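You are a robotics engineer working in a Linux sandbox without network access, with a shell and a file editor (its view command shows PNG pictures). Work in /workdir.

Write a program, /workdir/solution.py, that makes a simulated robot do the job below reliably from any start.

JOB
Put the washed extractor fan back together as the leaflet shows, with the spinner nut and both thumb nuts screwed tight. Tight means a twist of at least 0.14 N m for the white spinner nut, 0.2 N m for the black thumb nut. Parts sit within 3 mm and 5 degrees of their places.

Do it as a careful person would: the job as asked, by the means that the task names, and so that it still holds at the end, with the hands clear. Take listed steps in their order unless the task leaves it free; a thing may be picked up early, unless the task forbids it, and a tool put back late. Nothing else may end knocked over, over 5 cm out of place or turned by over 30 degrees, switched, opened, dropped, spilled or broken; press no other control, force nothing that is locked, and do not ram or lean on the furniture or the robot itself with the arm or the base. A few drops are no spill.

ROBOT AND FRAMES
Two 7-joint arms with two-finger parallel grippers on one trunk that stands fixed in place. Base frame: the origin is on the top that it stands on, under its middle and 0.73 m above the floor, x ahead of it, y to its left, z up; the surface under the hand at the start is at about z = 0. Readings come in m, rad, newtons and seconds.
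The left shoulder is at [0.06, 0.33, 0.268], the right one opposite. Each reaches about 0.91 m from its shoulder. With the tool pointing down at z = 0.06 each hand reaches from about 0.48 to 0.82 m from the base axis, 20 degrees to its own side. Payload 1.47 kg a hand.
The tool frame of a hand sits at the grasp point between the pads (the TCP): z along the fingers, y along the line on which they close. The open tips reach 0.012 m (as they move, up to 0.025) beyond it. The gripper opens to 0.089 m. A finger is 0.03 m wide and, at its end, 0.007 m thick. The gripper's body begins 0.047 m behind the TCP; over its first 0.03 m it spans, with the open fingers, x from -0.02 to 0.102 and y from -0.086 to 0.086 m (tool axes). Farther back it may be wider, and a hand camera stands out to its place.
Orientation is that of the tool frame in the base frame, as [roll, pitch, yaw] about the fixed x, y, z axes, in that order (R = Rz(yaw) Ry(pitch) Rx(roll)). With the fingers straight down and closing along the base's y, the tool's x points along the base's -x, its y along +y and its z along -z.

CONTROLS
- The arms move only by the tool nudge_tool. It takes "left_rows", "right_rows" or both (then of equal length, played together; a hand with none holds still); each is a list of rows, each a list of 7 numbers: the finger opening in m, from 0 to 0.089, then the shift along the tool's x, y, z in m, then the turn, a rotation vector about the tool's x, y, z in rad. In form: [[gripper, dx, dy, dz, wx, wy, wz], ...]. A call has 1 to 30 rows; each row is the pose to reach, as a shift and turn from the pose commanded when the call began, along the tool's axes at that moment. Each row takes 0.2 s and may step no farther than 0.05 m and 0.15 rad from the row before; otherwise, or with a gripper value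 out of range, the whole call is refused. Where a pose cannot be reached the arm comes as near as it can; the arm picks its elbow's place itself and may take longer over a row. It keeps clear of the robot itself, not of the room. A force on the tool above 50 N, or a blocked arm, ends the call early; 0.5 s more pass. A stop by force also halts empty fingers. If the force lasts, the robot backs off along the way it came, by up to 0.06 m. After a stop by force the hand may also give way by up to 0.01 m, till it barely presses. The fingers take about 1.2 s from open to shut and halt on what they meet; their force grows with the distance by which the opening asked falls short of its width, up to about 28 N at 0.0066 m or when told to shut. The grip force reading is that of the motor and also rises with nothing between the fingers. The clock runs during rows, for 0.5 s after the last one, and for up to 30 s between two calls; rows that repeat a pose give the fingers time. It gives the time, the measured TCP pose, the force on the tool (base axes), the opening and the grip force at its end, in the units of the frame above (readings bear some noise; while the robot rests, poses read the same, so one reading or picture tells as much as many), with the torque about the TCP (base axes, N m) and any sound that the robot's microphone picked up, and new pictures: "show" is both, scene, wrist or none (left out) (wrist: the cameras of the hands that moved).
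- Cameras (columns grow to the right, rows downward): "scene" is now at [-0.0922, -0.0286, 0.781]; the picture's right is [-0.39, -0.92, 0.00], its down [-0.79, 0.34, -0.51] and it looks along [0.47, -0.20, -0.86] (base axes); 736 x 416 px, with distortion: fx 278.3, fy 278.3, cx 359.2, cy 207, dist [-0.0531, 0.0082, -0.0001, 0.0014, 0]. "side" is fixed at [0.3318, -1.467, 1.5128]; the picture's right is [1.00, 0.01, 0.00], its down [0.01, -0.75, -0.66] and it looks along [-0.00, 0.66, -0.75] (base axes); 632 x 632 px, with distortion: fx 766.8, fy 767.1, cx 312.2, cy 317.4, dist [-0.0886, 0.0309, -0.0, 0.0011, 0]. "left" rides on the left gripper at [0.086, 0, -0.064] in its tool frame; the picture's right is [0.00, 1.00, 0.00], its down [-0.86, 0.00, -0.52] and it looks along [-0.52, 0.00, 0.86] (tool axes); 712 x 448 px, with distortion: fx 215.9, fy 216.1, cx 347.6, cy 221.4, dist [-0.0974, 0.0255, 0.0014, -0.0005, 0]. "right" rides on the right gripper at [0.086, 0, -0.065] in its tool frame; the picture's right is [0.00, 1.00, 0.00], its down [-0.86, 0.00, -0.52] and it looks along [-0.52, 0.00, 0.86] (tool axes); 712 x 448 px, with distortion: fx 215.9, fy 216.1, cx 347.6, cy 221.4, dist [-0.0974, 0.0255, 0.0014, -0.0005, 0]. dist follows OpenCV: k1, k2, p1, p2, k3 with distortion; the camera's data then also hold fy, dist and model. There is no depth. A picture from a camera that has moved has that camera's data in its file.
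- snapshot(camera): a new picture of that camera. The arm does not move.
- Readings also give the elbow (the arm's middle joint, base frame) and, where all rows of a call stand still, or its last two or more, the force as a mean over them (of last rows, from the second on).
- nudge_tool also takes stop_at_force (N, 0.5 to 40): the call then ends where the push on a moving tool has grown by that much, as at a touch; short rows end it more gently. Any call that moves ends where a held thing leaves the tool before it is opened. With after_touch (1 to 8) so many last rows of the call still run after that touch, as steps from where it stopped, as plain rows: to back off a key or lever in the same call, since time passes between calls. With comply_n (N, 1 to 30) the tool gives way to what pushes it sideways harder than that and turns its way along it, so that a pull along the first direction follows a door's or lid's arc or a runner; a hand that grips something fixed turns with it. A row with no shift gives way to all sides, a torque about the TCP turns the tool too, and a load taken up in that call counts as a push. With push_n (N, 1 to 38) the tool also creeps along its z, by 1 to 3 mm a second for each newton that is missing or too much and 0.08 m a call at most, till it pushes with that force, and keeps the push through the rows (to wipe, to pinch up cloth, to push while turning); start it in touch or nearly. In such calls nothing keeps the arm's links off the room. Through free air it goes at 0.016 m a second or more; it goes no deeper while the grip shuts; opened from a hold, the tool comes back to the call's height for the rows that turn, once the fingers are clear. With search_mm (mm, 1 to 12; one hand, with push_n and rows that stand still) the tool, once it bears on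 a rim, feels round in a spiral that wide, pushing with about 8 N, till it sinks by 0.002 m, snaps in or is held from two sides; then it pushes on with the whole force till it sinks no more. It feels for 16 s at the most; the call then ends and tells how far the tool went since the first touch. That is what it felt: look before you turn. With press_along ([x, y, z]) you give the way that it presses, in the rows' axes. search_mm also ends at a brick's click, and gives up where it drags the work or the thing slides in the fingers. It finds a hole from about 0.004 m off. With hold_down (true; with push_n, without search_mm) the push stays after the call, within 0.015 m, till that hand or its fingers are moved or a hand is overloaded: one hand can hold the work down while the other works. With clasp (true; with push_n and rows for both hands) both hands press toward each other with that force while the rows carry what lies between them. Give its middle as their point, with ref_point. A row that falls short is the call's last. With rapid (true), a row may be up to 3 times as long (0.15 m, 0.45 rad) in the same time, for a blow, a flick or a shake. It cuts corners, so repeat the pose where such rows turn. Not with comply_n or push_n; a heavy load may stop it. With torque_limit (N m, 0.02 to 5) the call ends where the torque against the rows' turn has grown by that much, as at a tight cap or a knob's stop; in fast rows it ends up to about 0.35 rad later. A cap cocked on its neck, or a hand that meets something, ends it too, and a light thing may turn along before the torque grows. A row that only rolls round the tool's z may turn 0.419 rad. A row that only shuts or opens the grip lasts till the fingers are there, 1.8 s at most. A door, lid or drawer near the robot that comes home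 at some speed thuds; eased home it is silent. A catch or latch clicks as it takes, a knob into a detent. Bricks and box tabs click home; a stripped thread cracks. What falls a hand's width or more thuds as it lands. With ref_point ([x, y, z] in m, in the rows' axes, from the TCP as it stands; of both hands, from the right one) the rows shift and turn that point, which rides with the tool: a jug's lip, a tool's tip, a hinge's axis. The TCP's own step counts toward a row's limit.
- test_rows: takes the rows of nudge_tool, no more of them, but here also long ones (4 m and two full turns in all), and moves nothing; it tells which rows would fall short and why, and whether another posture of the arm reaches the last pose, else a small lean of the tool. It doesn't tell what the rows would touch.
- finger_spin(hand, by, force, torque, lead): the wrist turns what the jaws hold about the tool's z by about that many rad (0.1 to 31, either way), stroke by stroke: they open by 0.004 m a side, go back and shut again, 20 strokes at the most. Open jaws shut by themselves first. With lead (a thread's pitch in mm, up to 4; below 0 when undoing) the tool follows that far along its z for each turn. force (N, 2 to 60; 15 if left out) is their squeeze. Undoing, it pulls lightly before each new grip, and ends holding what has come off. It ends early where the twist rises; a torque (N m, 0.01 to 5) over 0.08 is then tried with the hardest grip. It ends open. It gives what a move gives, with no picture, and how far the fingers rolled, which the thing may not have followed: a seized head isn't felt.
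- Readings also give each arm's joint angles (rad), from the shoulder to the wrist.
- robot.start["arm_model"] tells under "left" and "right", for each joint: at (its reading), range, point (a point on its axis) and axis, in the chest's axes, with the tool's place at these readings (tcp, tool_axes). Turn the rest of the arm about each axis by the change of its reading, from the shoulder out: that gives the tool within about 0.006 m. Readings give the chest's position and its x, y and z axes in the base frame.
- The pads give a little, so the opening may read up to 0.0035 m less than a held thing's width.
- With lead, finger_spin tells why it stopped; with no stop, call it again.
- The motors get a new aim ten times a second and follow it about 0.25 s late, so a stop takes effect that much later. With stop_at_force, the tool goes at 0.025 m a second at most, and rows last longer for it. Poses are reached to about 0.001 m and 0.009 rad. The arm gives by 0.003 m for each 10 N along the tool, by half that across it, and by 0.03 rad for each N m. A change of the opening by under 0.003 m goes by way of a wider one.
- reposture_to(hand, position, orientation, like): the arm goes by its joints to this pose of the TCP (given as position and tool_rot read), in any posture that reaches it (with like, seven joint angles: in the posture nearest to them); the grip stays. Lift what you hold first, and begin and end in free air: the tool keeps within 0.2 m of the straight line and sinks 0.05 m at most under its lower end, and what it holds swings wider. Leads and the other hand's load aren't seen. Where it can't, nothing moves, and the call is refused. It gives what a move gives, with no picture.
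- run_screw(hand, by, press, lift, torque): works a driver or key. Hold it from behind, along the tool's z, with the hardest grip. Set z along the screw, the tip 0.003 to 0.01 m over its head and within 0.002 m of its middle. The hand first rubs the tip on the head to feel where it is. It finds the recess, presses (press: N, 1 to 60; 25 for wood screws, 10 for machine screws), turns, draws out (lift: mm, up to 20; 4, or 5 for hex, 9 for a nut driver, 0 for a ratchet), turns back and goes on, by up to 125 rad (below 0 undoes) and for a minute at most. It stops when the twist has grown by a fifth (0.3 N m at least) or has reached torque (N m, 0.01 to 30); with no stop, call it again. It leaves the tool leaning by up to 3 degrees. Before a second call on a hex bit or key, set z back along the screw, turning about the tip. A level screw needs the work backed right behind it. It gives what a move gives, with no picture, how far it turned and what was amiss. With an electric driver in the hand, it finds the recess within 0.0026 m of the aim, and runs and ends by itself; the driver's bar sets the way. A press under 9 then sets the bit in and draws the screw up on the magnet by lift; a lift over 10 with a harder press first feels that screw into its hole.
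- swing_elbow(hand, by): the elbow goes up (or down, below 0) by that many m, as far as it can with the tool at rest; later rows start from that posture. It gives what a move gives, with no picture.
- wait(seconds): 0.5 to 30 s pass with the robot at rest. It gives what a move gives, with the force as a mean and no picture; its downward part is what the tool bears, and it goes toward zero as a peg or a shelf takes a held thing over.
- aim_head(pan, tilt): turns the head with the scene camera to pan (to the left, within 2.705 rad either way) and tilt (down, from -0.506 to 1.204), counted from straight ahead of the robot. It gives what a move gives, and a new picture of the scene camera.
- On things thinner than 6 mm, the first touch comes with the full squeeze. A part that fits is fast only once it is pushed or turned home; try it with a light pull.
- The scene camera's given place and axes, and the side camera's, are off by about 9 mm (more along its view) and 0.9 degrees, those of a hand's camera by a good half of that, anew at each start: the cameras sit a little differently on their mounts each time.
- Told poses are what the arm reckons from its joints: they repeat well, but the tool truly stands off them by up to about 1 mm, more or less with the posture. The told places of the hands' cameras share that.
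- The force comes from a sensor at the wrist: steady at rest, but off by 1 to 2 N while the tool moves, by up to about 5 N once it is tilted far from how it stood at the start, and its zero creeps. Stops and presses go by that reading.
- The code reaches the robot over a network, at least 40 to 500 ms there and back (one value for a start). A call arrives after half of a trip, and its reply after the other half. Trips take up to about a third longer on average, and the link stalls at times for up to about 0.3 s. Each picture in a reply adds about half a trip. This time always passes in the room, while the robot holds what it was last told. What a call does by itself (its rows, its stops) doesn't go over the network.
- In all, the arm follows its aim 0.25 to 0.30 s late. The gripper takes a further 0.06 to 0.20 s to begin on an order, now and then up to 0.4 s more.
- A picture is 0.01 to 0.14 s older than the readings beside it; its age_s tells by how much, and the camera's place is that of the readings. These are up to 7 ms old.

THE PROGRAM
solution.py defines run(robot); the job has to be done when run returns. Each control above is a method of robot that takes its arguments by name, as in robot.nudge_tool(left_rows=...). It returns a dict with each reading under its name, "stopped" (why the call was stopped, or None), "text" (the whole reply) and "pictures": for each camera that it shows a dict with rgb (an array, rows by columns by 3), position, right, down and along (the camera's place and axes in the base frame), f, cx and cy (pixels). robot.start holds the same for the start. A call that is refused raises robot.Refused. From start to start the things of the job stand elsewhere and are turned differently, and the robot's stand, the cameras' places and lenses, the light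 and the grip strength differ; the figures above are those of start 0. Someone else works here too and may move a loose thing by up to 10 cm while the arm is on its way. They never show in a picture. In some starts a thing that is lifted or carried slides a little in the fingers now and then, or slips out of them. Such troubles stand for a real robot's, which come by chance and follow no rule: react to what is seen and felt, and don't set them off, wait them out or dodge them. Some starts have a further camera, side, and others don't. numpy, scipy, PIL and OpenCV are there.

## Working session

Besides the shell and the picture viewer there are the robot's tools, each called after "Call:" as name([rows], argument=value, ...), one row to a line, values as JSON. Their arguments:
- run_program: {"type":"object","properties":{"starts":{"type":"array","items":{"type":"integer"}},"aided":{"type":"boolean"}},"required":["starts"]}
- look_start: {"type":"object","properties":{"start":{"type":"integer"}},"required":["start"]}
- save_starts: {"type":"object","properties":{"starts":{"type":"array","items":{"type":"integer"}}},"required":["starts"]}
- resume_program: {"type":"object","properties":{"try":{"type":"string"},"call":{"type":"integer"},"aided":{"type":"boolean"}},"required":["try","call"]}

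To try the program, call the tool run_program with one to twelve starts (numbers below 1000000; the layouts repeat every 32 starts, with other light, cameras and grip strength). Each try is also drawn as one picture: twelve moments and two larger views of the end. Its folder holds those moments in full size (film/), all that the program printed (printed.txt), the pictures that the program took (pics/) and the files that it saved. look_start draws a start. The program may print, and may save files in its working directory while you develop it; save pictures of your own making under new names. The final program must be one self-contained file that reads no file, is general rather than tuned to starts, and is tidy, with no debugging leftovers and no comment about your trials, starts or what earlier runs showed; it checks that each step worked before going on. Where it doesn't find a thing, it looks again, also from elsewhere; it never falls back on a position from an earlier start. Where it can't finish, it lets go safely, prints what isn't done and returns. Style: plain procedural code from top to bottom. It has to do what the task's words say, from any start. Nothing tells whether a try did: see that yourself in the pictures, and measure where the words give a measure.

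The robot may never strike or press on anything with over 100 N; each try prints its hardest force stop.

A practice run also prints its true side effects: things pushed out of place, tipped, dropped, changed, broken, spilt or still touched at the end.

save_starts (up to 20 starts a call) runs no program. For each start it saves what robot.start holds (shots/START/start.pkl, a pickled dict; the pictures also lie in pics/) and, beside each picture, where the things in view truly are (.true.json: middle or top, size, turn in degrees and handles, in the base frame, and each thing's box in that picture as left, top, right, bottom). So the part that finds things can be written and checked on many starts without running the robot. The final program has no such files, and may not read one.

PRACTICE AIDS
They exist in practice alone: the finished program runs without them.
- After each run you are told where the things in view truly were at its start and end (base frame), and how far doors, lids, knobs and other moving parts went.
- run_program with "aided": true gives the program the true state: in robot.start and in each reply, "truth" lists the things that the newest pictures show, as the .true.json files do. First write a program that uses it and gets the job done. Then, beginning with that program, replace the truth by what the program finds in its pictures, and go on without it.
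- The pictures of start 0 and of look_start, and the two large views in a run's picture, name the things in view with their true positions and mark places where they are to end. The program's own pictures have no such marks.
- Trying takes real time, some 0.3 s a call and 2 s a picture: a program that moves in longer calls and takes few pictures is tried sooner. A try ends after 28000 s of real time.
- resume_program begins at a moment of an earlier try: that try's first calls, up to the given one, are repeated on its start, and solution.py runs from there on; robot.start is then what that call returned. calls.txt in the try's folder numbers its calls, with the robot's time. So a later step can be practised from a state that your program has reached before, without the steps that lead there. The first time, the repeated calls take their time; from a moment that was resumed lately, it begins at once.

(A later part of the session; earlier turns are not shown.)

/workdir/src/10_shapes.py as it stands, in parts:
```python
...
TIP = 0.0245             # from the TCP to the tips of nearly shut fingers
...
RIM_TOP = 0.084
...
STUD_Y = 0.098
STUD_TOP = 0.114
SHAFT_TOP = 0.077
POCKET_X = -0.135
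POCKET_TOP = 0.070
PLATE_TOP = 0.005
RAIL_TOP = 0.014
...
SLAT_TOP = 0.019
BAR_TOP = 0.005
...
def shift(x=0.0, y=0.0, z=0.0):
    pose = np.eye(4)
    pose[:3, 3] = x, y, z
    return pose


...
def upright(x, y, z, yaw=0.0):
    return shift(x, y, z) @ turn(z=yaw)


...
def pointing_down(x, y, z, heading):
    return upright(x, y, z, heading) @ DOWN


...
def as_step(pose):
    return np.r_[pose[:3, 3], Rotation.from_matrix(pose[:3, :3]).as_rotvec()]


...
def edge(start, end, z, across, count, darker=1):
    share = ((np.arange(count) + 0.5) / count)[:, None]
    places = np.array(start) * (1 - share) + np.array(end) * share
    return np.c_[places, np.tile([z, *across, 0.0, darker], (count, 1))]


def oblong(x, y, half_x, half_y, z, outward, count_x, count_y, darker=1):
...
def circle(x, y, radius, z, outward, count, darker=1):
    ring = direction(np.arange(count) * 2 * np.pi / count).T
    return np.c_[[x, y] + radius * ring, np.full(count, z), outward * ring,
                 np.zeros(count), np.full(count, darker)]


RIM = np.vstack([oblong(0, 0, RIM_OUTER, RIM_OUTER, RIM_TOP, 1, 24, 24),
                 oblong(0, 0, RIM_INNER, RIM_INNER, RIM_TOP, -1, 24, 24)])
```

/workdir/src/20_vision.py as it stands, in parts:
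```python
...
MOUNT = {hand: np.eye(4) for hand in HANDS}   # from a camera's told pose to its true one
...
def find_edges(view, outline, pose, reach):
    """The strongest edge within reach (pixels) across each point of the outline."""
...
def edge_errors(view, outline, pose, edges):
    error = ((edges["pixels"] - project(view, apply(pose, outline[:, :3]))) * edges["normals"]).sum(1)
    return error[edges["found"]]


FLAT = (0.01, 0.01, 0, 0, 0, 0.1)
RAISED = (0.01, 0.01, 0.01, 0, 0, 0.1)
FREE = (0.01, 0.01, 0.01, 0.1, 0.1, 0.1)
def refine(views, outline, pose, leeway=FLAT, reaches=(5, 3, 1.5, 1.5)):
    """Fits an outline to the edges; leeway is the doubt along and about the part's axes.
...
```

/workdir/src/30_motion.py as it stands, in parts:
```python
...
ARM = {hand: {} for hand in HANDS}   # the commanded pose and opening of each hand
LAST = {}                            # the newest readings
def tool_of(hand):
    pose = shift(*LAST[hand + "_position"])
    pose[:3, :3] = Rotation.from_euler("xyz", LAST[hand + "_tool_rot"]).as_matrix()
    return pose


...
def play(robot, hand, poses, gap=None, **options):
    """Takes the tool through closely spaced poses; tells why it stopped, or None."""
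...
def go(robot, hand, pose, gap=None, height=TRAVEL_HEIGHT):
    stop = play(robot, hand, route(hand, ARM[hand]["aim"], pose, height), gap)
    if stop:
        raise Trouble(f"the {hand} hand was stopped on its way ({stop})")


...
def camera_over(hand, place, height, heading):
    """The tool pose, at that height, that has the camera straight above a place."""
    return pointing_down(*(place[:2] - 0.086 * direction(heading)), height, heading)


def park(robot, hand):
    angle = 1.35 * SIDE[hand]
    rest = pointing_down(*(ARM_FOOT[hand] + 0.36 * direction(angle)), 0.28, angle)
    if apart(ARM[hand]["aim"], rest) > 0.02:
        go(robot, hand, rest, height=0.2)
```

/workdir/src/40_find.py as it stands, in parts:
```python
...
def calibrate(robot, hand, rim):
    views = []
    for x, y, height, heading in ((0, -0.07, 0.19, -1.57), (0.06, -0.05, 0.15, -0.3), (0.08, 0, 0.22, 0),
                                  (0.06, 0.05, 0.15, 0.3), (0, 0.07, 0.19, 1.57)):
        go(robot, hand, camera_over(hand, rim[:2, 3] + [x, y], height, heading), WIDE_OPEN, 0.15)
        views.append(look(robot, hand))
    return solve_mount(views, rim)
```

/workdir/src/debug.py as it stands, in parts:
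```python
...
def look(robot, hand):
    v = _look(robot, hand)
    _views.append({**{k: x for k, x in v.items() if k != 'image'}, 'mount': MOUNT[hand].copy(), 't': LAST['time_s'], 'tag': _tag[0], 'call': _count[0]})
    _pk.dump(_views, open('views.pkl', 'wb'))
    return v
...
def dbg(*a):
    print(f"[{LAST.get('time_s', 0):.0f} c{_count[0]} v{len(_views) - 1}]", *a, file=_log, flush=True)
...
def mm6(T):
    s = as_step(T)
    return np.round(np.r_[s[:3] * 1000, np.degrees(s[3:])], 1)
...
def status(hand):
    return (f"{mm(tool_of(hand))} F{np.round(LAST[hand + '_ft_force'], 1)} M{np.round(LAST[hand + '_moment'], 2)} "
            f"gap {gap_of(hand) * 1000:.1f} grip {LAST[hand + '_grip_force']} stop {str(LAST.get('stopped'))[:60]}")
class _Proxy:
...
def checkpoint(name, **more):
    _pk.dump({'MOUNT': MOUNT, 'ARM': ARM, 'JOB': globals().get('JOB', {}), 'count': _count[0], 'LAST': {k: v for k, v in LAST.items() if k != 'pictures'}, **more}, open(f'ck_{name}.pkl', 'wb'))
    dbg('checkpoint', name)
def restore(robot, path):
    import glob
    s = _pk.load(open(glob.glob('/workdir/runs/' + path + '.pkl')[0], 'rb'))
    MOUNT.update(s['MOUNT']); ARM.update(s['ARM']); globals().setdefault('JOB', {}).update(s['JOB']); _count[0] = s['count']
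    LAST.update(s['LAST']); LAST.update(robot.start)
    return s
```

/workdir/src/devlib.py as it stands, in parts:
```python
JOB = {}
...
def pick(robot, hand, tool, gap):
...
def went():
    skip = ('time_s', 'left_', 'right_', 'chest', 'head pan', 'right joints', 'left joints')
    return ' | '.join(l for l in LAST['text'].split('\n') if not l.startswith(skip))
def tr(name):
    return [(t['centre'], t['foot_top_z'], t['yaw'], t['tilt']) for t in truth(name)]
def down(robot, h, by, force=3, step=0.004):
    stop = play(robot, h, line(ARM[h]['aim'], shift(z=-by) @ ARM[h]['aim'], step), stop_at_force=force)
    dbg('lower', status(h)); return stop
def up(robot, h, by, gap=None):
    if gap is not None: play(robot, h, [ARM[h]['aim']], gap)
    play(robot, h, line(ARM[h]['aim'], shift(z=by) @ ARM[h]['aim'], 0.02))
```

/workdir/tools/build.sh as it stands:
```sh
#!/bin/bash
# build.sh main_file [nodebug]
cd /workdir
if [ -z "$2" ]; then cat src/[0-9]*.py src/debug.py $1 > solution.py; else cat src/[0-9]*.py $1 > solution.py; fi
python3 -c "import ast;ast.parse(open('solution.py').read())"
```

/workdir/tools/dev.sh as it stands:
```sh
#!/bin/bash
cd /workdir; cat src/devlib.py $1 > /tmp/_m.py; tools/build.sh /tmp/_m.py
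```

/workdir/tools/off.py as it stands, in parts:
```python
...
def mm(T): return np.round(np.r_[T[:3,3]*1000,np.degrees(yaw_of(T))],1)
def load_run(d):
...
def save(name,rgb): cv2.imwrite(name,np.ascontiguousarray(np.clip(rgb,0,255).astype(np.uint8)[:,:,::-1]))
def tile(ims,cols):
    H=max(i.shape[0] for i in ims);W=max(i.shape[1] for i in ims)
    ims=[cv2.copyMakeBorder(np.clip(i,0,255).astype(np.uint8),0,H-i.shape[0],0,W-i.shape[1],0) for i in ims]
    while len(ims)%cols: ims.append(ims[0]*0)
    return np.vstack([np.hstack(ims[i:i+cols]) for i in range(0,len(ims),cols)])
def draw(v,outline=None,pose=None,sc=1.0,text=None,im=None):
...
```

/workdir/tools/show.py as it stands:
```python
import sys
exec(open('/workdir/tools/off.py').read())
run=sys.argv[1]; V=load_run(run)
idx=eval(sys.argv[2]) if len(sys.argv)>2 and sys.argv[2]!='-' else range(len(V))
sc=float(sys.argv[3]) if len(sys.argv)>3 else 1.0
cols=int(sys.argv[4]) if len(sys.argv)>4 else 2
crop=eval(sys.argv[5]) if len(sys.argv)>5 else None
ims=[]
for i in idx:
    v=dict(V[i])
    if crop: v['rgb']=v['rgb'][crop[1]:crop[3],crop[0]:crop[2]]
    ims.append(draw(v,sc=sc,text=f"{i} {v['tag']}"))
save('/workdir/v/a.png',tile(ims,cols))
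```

View /workdir/v/a.png

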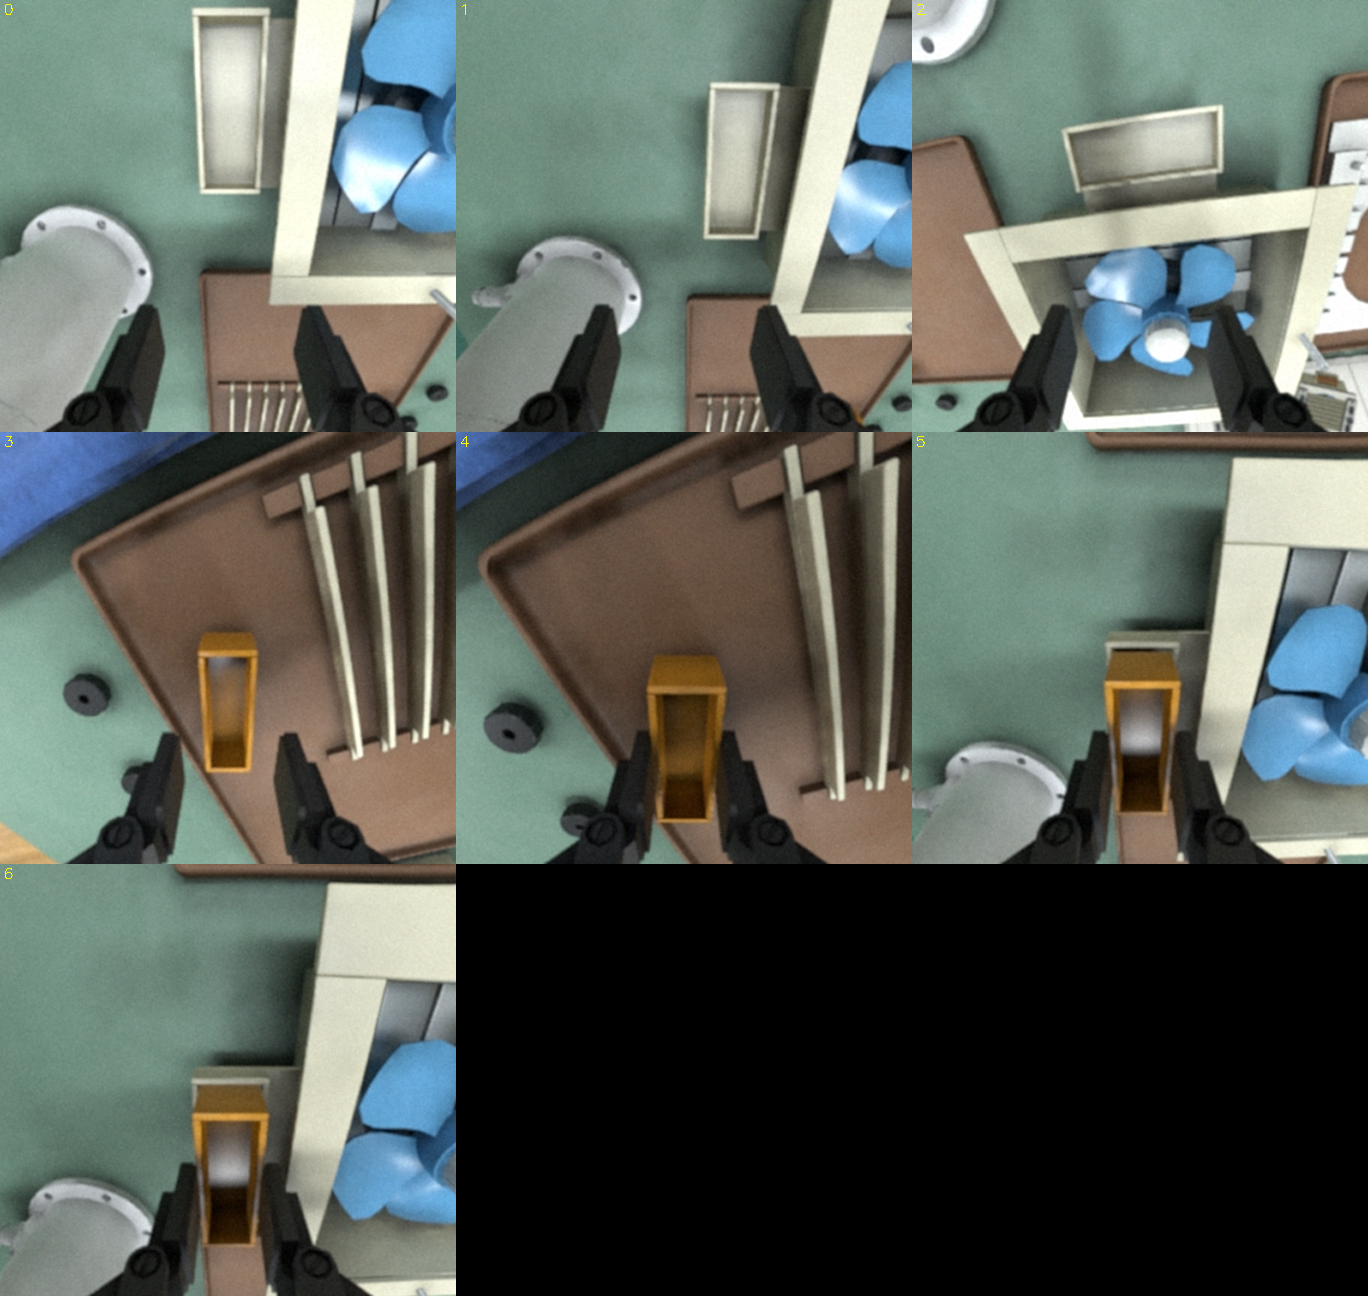

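```bash
cd /workdir && cat > /tmp/p.py <<'E'
exec(open('/workdir/tools/off.py').read())
V=load_run('013_start3'); rim=upright(.3296,-.1992,0,np.radians(-.4))
rim,sh=refine(V[:3],RIM,rim,RAISED); print(mm(rim),sh)
def fitpar(views,build,p0,pose,sc,reaches=(3,2,1.5,1.5)):
    p=np.array(p0,float)
    for r in reaches:
        E=[find_edges(v,build(p),pose,r) for v in views]
        f=lambda q:np.concatenate([edge_errors(v,build(q),pose,e) for v,e in zip(views,E)])
        res=least_squares(f,p,loss='cauchy',f_scale=r/4,x_scale=sc); p=res.x
    return p,np.median(abs(res.fun)),len(res.fun)
b=lambda p:np.vstack([oblong(p[0],p[1],p[2],p[3],p[4],1,6,16),oblong(p[0],p[1],p[5],p[6],p[4],-1,6,16)])
p,e,n=fitpar(V[:3],b,[-.134,0,.0175,.0445,.058,.015,.042],rim,1e-3); print(np.round(p*1000,1),e,n)
save('/workdir/v/a.png',tile([draw(v,b(p),rim,3)[0:700,750:1400] for v in V[:3]],3))
E
python3 /tmp/p.py; cat > src/dev2.py <<'E'
def run(robot):
    robot = _Proxy(robot)
    restore(robot, '013_start3/ck_oil_touch')
    rim = JOB['rim']; h = 'right'
    stop = play(robot, h, [ARM[h]['aim']] * 3, push_n=5, search_mm=3)
    ARM[h]['aim'] = tool_of(h)
    dbg('search', status(h), went()); look(robot, h); dbg(tr('oil'), tr('frame'))
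    play(robot, h, [ARM[h]['aim']], 0.032); dbg('open', status(h)); look(robot, h); dbg(tr('oil'), tr('frame'))
    up(robot, h, 0.05); look(robot, h); dbg(tr('oil'), tr('frame'))
    park(robot, h)
    checkpoint('oil_done')
    h = 'left'
    JOB['rim_left'] = rim = calibrate(robot, h, rim); dbg('rim', mm(rim), np.round(as_step(MOUNT[h]) * 1000, 1))
    checkpoint('cal_left')
    panel = upright(0.308, 0.054, 0.004)
    go(robot, h, camera_over(h, panel[:2, 3] + [0.05, 0], 0.12, 0), 0.05); look(robot, h)
    checkpoint('panel_look')
E
tools/dev.sh src/dev2.py
```

```text
[ 330.  -199.8    0.1   -0.4] 0.8333333333333334
[-132.7   -0.2   18.    44.2   56.5   15.3   41.4] 0.32474205075078144 264
```

View /workdir/v/a.png

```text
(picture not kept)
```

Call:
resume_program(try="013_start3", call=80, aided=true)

```text
start 3: the program ran to its end; ended at 330 s after 21 calls; force stops 0; side effects: none; picture: runs/014_start3/film.png
truly, at the start (base frame, m): extractor fan frame middle [0.307, -0.2, 0.057], turned -90.0 degrees; black shaft collar middle [0.403, -0.37, 0.01], turned -90.0 degrees; blue propeller middle [0.266, -0.415, 0.017], turned -90.0 degrees; orange oil trap middle [0.404, -0.585, 0.019], turned -111.0 degrees; white front panel middle [0.308, 0.054, 0.015], turned -90.0 degrees; cream louvre slat middle [0.202, -0.59, 0.014], turned -90.0 degrees; cream louvre slat middle [0.224, -0.59, 0.014], turned -90.0 degrees; cream louvre slat middle [0.246, -0.59, 0.014], turned -90.0 degrees; cream louvre slat middle [0.268, -0.59, 0.014], turned -90.0 degrees; cream louvre slat middle [0.29, -0.59, 0.014], turned -90.0 degrees; cream louvre slat middle [0.312, -0.59, 0.014], turned -90.0 degrees; cream louvre slat middle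 [0.334, -0.59, 0.014], turned -90.0 degrees; silver clamp bar middle [0.308, 0.259, 0.02], turned -90.0 degrees; silver clamp bar middle [0.308, 0.203, 0.02], turned -90.0 degrees; white spinner nut middle [0.403, -0.425, 0.014], turned -90.0 degrees; black thumb nut middle [0.498, -0.537, 0.008], turned 79.0 degrees
truly, at the end (base frame, m): extractor fan frame middle [0.308, -0.2, 0.057], turned -90.0 degrees; blue propeller middle [0.332, -0.2, 0.053], turned -90.0 degrees; orange oil trap middle [0.196, -0.201, 0.059], turned 91.0 degrees; white front panel middle [0.308, 0.054, 0.015], turned -90.0 degrees; cream louvre slat middle [0.202, -0.59, 0.014], turned -90.0 degrees; cream louvre slat middle [0.224, -0.59, 0.014], turned -90.0 degrees; cream louvre slat middle [0.246, -0.59, 0.014], turned -90.0 degrees; cream louvre slat middle [0.268, -0.59, 0.014], turned -90.0 degrees; cream louvre slat middle [0.29, -0.59, 0.014], turned -90.0 degrees; cream louvre slat middle [0.312, -0.59, 0.014], turned -90.0 degrees; cream louvre slat middle [0.334, -0.59, 0.014], turned -90.0 degrees; silver clamp bar middle [0.308, 0.259, 0.02], turned -90.0 degrees; silver clamp bar middle [0.308, 0.203, 0.02], turned -90.0 degrees; white spinner nut middle [0.329, -0.2, 0.077], turned 2.0 degrees; black thumb nut middle [0.498, -0.537, 0.008], turned 79.0 degrees; black thumb nut middle [0.487, -0.619, 0.008], turned -153.0 degrees
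```

```bash
cd /workdir && cut -c1-430 runs/014_start3/log.txt; cat runs/014_start3/printed.txt
```

```text
[297 c81 v-1] search [ 195.7 -201.6  101.    90.4] F[ 0.4 -0.9  1.2] M[ 0.03 -0.04 -0.01] gap 28.0 grip 27.7 stop stopped in row 3 (right hand): it sank and bears again, or i the right tool went since the first touch: [-0.0003, -0.0032, -0.0028] | stopped in row 3 (right hand): it sank and bears again, or is held from two sides; the commanded pose is now the measured one
[297 c82 v0] [([0.196, -0.201, 0.069], [0.054, 0.085], 90.0, 1)] [([0.308, -0.2, 0.057], [0.0, 0.114], -90.0, 0)]
[298 c83 v0] open [ 195.8 -201.4  101.    90.4] F[ 0.  -0.1 -0.2] M[0.02 0.   0.01] gap 31.8 grip 0.0 stop None
[298 c84 v1] [([0.196, -0.201, 0.059], [0.044, 0.074], 91.0, 0)] [([0.308, -0.2, 0.057], [0.0, 0.114], -90.0, 0)]
[300 c86 v2] [([0.196, -0.201, 0.059], [0.044, 0.074], 91.0, 0)] [([0.308, -0.2, 0.057], [0.0, 0.114], -90.0, 0)]
[307 c88 v2] checkpoint oil_done
[325 c99 v7] rim [ 328.2 -200.3    0.     0. ] [  0.    0.6 -14.6  -2.1  -0.1  -5.1]
[325 c99 v7] checkpoint cal_left
[330 c101 v8] checkpoint panel_look
```

```bash
cd /workdir && python3 - <<'E'
s=open('src/10_shapes.py').read()
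s=s.replace("POCKET_X = -0.135\nPOCKET_TOP = 0.070\n","POCKET_X = -0.1328\nPOCKET_TOP = 0.0565\nPOCKET_FLOOR = 0.044\nMOTOR_TOP = 0.028\n")
s+='''PANEL = np.vstack(
    [edge((s * 0.110, -0.11), (s * 0.110, 0.11), PLATE_TOP, (s, 0), 20) for s in (1, -1)]
    + [edge((-0.088, s * 0.114), (0.088, s * 0.114), RAIL_TOP, (0, s), 16) for s in (1, -1)]
    + [circle(0, s * STUD_Y, 0.0039, RAIL_TOP, -1, 8) for s in (1, -1)]
    + [circle(0, 0, 0.0785, PLATE_TOP, -1, 40)])
BAR = np.vstack(
    [oblong(0, 0, 0.090, 0.017, BAR_TOP, 1, 24, 5)]
    + [circle(x, 0, 0.0039, BAR_TOP, -1, 8) for x in (-0.08, 0, 0.08)]
    + [oblong(x, 0, 0.015, 0.006, 0.016, -1, 5, 2) for x in (-0.047, 0.047)])
SLAT = oblong(0, 0, 0.002, 0.076, SLAT_TOP, 1, 1, 30)
'''
open('src/10_shapes.py','w').write(s)
E
cat > /tmp/p.py <<'E'
exec(open('/workdir/tools/off.py').read())
V=load_run('014_start3'); v=V[8]
p,sh=refine([v],PANEL,upright(.308,.054,.004),RAISED); print(mm(p),sh)
im=draw(v,PANEL,p,2)
for y in (.203,.259):
    b,sh=refine([v],BAR,upright(.308,y,.012),FLAT); print(mm(b),sh); draw(v,BAR,b,2,im=im)
save('/workdir/v/a.png',im)
E
python3 /tmp/p.py
```

```text
[307.2  53.9   4.3  -0.1] 0.8583333333333333
[307.3 203.   12.   -0.2] 0.8454545454545455
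[307.4 259.1  12.   -0.2] 0.6909090909090909
```

View /workdir/v/a.png

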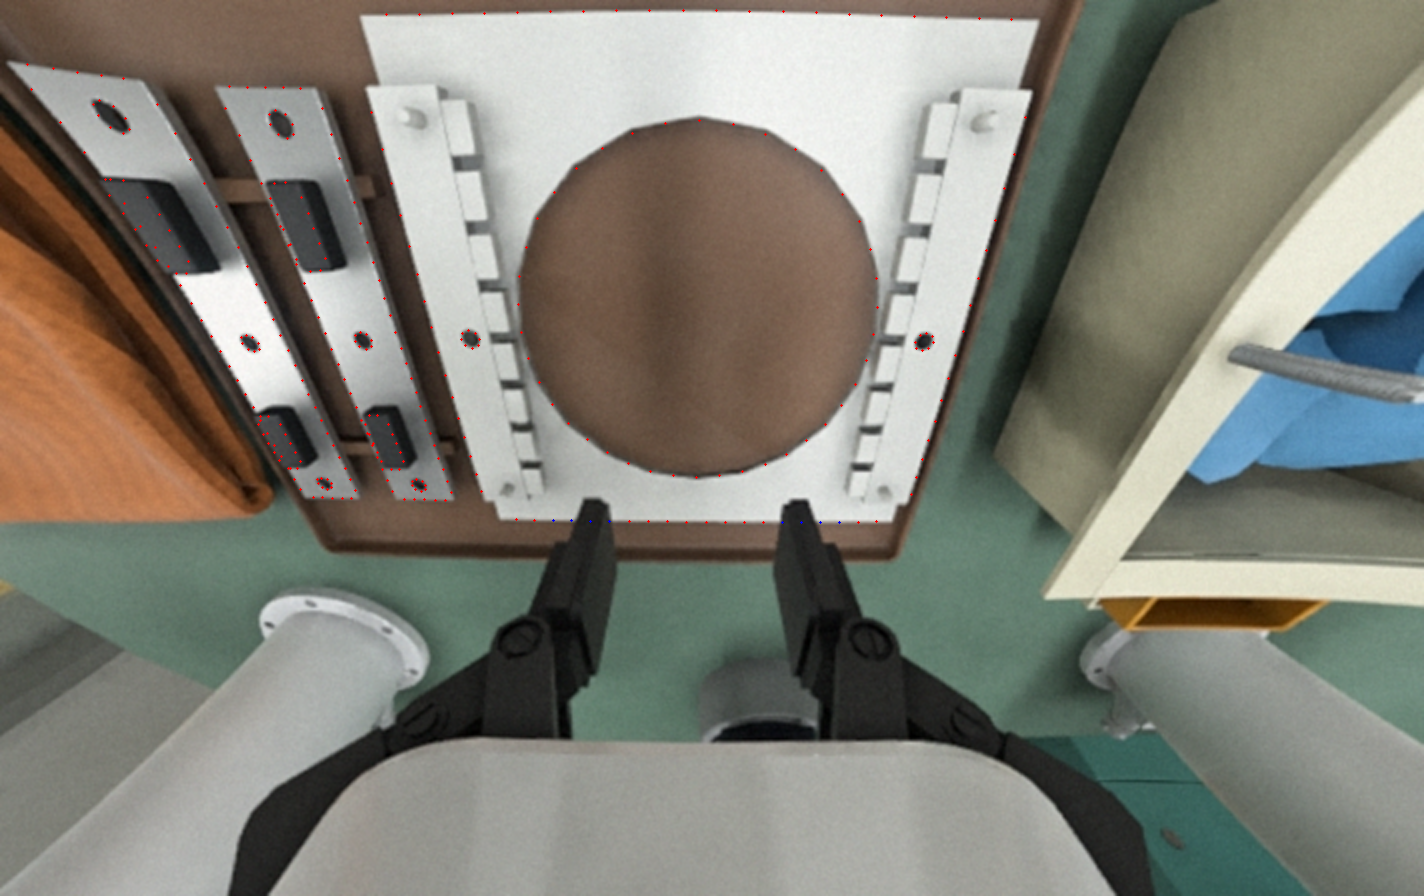

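```bash
cd /workdir && cat > src/dev2.py <<'E'
def run(robot):
    robot = _Proxy(robot)
    restore(robot, '014_start3/ck_panel_look')
    rim = JOB['rim_left']; h = 'left'
    panel = upright(0.3072, 0.0539, 0.004, np.radians(-0.1))
    hold = pointing_down(0, 0.097, PLATE_TOP + 0.001 + TIP, 0)
    pick(robot, h, panel @ hold, 0.044)
    go(robot, h, rim @ shift(z=STUD_TOP + 0.012) @ hold, height=0.17)
    LAST.update(robot.wait(seconds=0.5))
    v = look(robot, h); dbg('over', status(h), tr('panel'), tr('frame'))
    tool = tool_of(h)
    p, sh = refine([v], PANEL, tool @ np.linalg.inv(hold), FREE); dbg('in hand', mm6(hold @ np.linalg.inv(tool) @ p), sh)
    checkpoint('panel_over')
    down(robot, h, 0.045, force=2); look(robot, h); dbg(tr('panel'), tr('frame'))
    checkpoint('panel_touch')
E
tools/dev.sh src/dev2.py
```

```text
(no output)
```

Call:
resume_program(try="014_start3", call=101, aided=true)

```text
start 3: the program ran to its end; ended at 346 s after 11 calls; force stops 0; side effects: xf panel is still touched; picture: runs/015_start3/film.png
truly, at the start (base frame, m): extractor fan frame middle [0.307, -0.2, 0.057], turned -90.0 degrees; black shaft collar middle [0.403, -0.37, 0.01], turned -90.0 degrees; blue propeller middle [0.266, -0.415, 0.017], turned -90.0 degrees; orange oil trap middle [0.404, -0.585, 0.019], turned -111.0 degrees; white front panel middle [0.308, 0.054, 0.015], turned -90.0 degrees; cream louvre slat middle [0.202, -0.59, 0.014], turned -90.0 degrees; cream louvre slat middle [0.224, -0.59, 0.014], turned -90.0 degrees; cream louvre slat middle [0.246, -0.59, 0.014], turned -90.0 degrees; cream louvre slat middle [0.268, -0.59, 0.014], turned -90.0 degrees; cream louvre slat middle [0.29, -0.59, 0.014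], turned -90.0 degrees; cream louvre slat middle [0.312, -0.59, 0.014], turned -90.0 degrees; cream louvre slat middle [0.334, -0.59, 0.014], turned -90.0 degrees; silver clamp bar middle [0.308, 0.259, 0.02], turned -90.0 degrees; silver clamp bar middle [0.308, 0.203, 0.02], turned -90.0 degrees; white spinner nut middle [0.403, -0.425, 0.014], turned -90.0 degrees; black thumb nut middle [0.498, -0.537, 0.008], turned 79.0 degrees
truly, at the end (base frame, m): extractor fan frame middle [0.308, -0.2, 0.057], turned -90.0 degrees; blue propeller middle [0.332, -0.2, 0.053], turned -90.0 degrees; orange oil trap middle [0.196, -0.201, 0.059], turned 91.0 degrees; white front panel middle [0.328, -0.2, 0.096], turned -90.0 degrees; cream louvre slat middle [0.202, -0.59, 0.014], turned -90.0 degrees; cream louvre slat middle [0.224, -0.59, 0.014], turned -90.0 degrees; cream louvre slat middle [0.246, -0.59, 0.014], turned -90.0 degrees; cream louvre slat middle [0.268, -0.59, 0.014], turned -90.0 degrees; cream louvre slat middle [0.29, -0.59, 0.014], turned -90.0 degrees; cream louvre slat middle [0.312, -0.59, 0.014], turned -90.0 degrees; cream louvre slat middle [0.334, -0.59, 0.014], turned -90.0 degrees; silver clamp bar middle [0.308, 0.259, 0.02], turned -90.0 degrees; silver clamp bar middle [0.308, 0.203, 0.02], turned -90.0 degrees; white spinner nut middle [0.329, -0.2, 0.077], turned 2.0 degrees; black thumb nut middle [0.498, -0.537, 0.008], turned 79.0 degrees; black thumb nut middle [0.487, -0.619, 0.008], turned -153.0 degrees
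```

```bash
cd /workdir && cut -c1-430 runs/015_start3/log.txt; cat runs/015_start3/printed.txt;  python3 tools/show.py 015_start3 - 1 2
```

```text
[335 c104 v0] down None [307.7 151.2  34.6  -0.1] F[ 0.6  0.1 -0.6] M[-0.02  0.08  0.  ] gap 44.1 grip 0.1 stop None
[336 c105 v0] shut [307.9 151.1  34.9  -0.1] F[ 0.   0.4 -0.4] M[-0.23  0.12 -0.05] gap 33.9 grip 27.5 stop None
[338 c107 v1] up [307.5 150.5  74.4   0. ] F[ 0.2  0.4 -1.9] M[ 0.08  0.02 -0.01] gap 33.9 grip 28.4 stop None
[342 c110 v2] over [ 328.  -103.2  157.    -0.1] F[ 0.1  0.  -1.9] M[0.15 0.   0.  ] gap 33.9 grip 28.2 stop None [([0.328, -0.2, 0.138], [0.126, 0.149], -90.0, 0), ([0.308, 0.11, 0.007], [0.0, 0.014], -90.0, 0)] [([0.308, -0.2, 0.057], [0.0, 0.114], -90.0, 0)]
[342 c110 v2] in hand [-0.6  0.  -0.3 -0.3  0.4 -0.1] 0.75
[342 c110 v2] checkpoint panel_over
[346 c111 v2] lower [ 328.3 -103.1  115.2   -0.1] F[ 0.4  0.1 -1.7] M[0.13 0.03 0.02] gap 33.9 grip 27.7 stop stopped in row 12 (left hand): the force on the tool changed
[346 c112 v3] [([0.328, -0.2, 0.096], [0.084, 0.107], -90.0, 0), ([0.308, 0.11, 0.007], [0.0, 0.014], -90.0, 0)] [([0.308, -0.2, 0.057], [0.0, 0.114], -90.0, 0)]
[346 c112 v3] checkpoint panel_touch
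```

View /workdir/v/a.png

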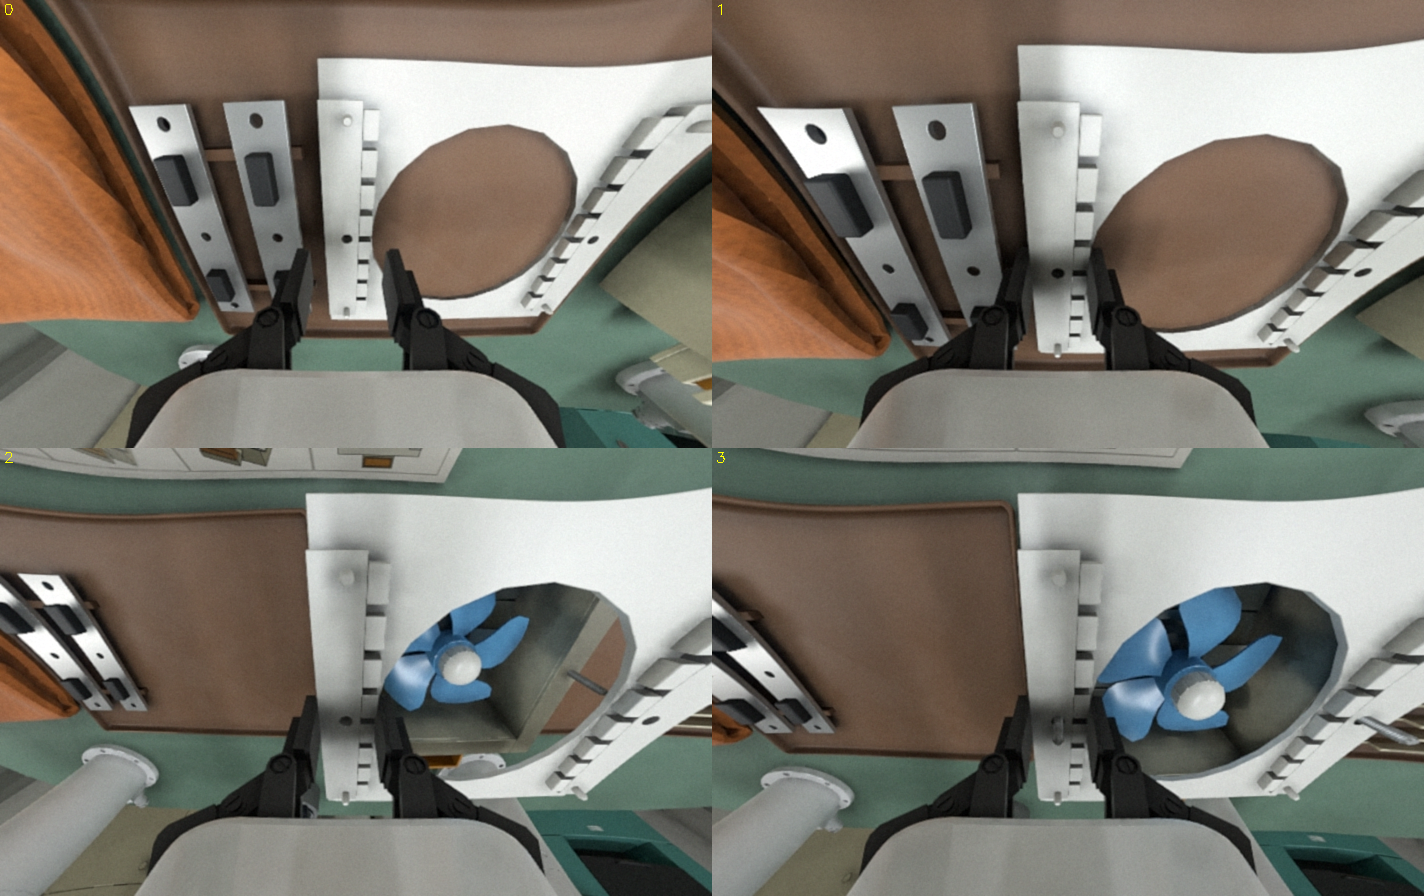

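```bash
cd /workdir && cat > src/dev2.py <<'E'
def run(robot):
    robot = _Proxy(robot)
    restore(robot, '015_start3/ck_panel_touch')
    up(robot, 'left', 0.05, 0.042); park(robot, 'left')
    checkpoint('panel_done')
    h = 'right'; rim = JOB['rim']
    go(robot, h, camera_over(h, rim[:2, 3] + [0, -0.05], 0.19, -np.pi / 2), 0.05); v = look(robot, h)
    panel, sh = refine([v], PANEL, rim @ shift(z=RIM_TOP), RAISED); dbg('panel', mm(panel), sh, tr('panel'))
    JOB['panel'] = panel
    go(robot, h, camera_over(h, np.array([0.268, -0.59 - 0.05]), 0.10, -np.pi / 2), 0.03); v = look(robot, h)
    S = []
    for k in range(7):
        s, sh = refine([v], SLAT, upright(0.334 - 0.022 * k, -0.59, 0.004), FLAT); dbg('slat', mm(s), sh); S.append(s)
    JOB['slats'] = S
    checkpoint('slats_seen')
    hold = pointing_down(0, 0, 0.007 + TIP, -np.pi / 2)
    for k in range(2):
        pick(robot, h, S[k] @ hold, 0.014)
        aim = panel @ shift(0.066 - 0.022 * k, 0, PLATE_TOP)
        go(robot, h, shift(z=0.015) @ aim @ hold)
        v = look(robot, h); tool = tool_of(h); dbg('over', status(h), mm(aim))
        p, sh = refine([v], SLAT, tool @ np.linalg.inv(hold), FREE); dbg('in hand', mm6(hold @ np.linalg.inv(tool) @ p), sh)
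        p, sh = refine([v], PANEL, panel, RAISED); dbg('panel', mm(p), sh)
        checkpoint(f'slat_over{k}')
        down(robot, h, 0.018, force=2); look(robot, h); dbg([t for t in tr('slat') if t[0][2] > 0.05])
        checkpoint(f'slat_touch{k}')
        if tool_of(h)[2, 3] > (aim @ hold)[2, 3] + 0.003: break
        up(robot, h, 0.04, 0.012)
E
tools/dev.sh src/dev2.py
```

```text
(no output)
```

Call:
resume_program(try="015_start3", call=112, aided=true)

```text
start 3: the program crashed; ended at 374 s after 15 calls; force stops 0; side effects: none; picture: runs/016_start3/film.png
truly, at the start (base frame, m): extractor fan frame middle [0.307, -0.2, 0.057], turned -90.0 degrees; black shaft collar middle [0.403, -0.37, 0.01], turned -90.0 degrees; blue propeller middle [0.266, -0.415, 0.017], turned -90.0 degrees; orange oil trap middle [0.404, -0.585, 0.019], turned -111.0 degrees; white front panel middle [0.308, 0.054, 0.015], turned -90.0 degrees; cream louvre slat middle [0.202, -0.59, 0.014], turned -90.0 degrees; cream louvre slat middle [0.224, -0.59, 0.014], turned -90.0 degrees; cream louvre slat middle [0.246, -0.59, 0.014], turned -90.0 degrees; cream louvre slat middle [0.268, -0.59, 0.014], turned -90.0 degrees; cream louvre slat middle [0.29, -0.59, 0.014], turned -90.0 degrees; cream louvre slat middle [0.312, -0.59, 0.014], turned -90.0 degrees; cream louvre slat middle [0.334, -0.59, 0.014], turned -90.0 degrees; silver clamp bar middle [0.308, 0.259, 0.02], turned -90.0 degrees; silver clamp bar middle [0.308, 0.203, 0.02], turned -90.0 degrees; white spinner nut middle [0.403, -0.425, 0.014], turned -90.0 degrees; black thumb nut middle [0.498, -0.537, 0.008], turned 79.0 degrees
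truly, at the end (base frame, m): extractor fan frame middle [0.308, -0.2, 0.057], turned -90.0 degrees; blue propeller middle [0.332, -0.2, 0.053], turned -90.0 degrees; orange oil trap middle [0.196, -0.201, 0.059], turned 91.0 degrees; white front panel middle [0.328, -0.2, 0.095], turned -90.0 degrees; cream louvre slat middle [0.202, -0.59, 0.014], turned -90.0 degrees; cream louvre slat middle [0.224, -0.59, 0.014], turned -90.0 degrees; cream louvre slat middle [0.246, -0.59, 0.014], turned -90.0 degrees; cream louvre slat middle [0.268, -0.59, 0.014], turned -90.0 degrees; cream louvre slat middle [0.29, -0.59, 0.014], turned -90.0 degrees; cream louvre slat middle [0.312, -0.59, 0.014], turned -90.0 degrees; cream louvre slat middle [0.369, -0.59, 0.006], turned -87.0 degrees; silver clamp bar middle [0.308, 0.259, 0.02], turned -90.0 degrees; silver clamp bar middle [0.308, 0.203, 0.02], turned -90.0 degrees; white spinner nut middle [0.329, -0.2, 0.077], turned 2.0 degrees; black thumb nut middle [0.498, -0.537, 0.008], turned 79.0 degrees; black thumb nut middle [0.487, -0.619, 0.008], turned -153.0 degrees
Traceback (most recent call last):
  File "solution.py", line 573, in run
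    go(robot, h, shift(z=0.015) @ aim @ hold)
    ~~^^^^^^^^^^^^^^^^^^^^^^^^^^^^^^^^^^^^^^^
  File "solution.py", line 426, in go
    raise Trouble(f"the {hand} hand was stopped on its way ({stop})")
<run_path>.Trouble: the right hand was stopped on its way (stopped in row 2 (right hand): the held thing left the tool; the commanded pose is now the measured one)
```

```bash
cd /workdir && cut -c1-330 runs/016_start3/log.txt; cat runs/016_start3/printed.txt;  python3 tools/show.py 016_start3 'range(6)' 1 2
```

```text
[356 c116 v-1] checkpoint panel_done
[360 c118 v0] panel [ 329.  -199.2   84.5   -0.5] 0.776595744680851 [([0.328, -0.2, 0.095], [0.084, 0.107], -90.0, 0)]
[365 c120 v1] slat [ 334.7 -587.8    4.    -0.5] 0.967741935483871
[365 c120 v1] slat [ 312.7 -587.8    4.    -0.4] 1.0
[365 c120 v1] slat [ 290.7 -590.     4.    -0.4] 0.9811320754716981
[365 c120 v1] slat [ 268.8 -587.1    4.    -0.4] 1.0
[365 c120 v1] slat [ 246.7 -591.5    4.    -0.4] 0.9661016949152542
[365 c120 v1] slat [ 224.8 -585.5    4.    -0.4] 0.9491525423728814
[365 c120 v1] slat [ 202.8 -591.4    4.    -0.3] 0.9838709677419355
[365 c120 v1] checkpoint slats_seen
[370 c123 v2] down stopped in row 4 (right hand): the force on the tool changed by as much as was asked; the commanded pose now lies on the row's line, as far along as the tool got [ 334.3 -587.3   40.6  -90.4] F[ 0.3 -0.3  1.2] M[0.02 0.02 0.01] gap 14.0 grip 0.0 stop stopped in row 4 (right hand): the force on the tool changed
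[372 c124 v2] shut [ 334.7 -587.3   40.3  -90.4] F[ 0.2 -0.2  0. ] M[0.03 0.   0.01] gap 3.8 grip 25.9 stop None
[373 c126 v3] up [ 334.4 -587.6   80.4  -90.4] F[ 0.  -0.1  0. ] M[0.02 0.   0.  ] gap 0.0 grip 7.8 stop None
Traceback (most recent call last):
  File "solution.py", line 573, in run
    go(robot, h, shift(z=0.015) @ aim @ hold)
    ~~^^^^^^^^^^^^^^^^^^^^^^^^^^^^^^^^^^^^^^^
  File "solution.py", line 426, in go
    raise Trouble(f"the {hand} hand was stopped on its way ({stop})")
<run_path>.Trouble: the right hand was stopped on its way (stopped in row 2 (right hand): the held thing left the tool; the commanded pose is now the measured one)Traceback (most recent call last):
  File "/workdir/tools/show.py", line 10, in <module>
    v=dict(V[i])
           ~^^^
IndexError: list index out of range
```

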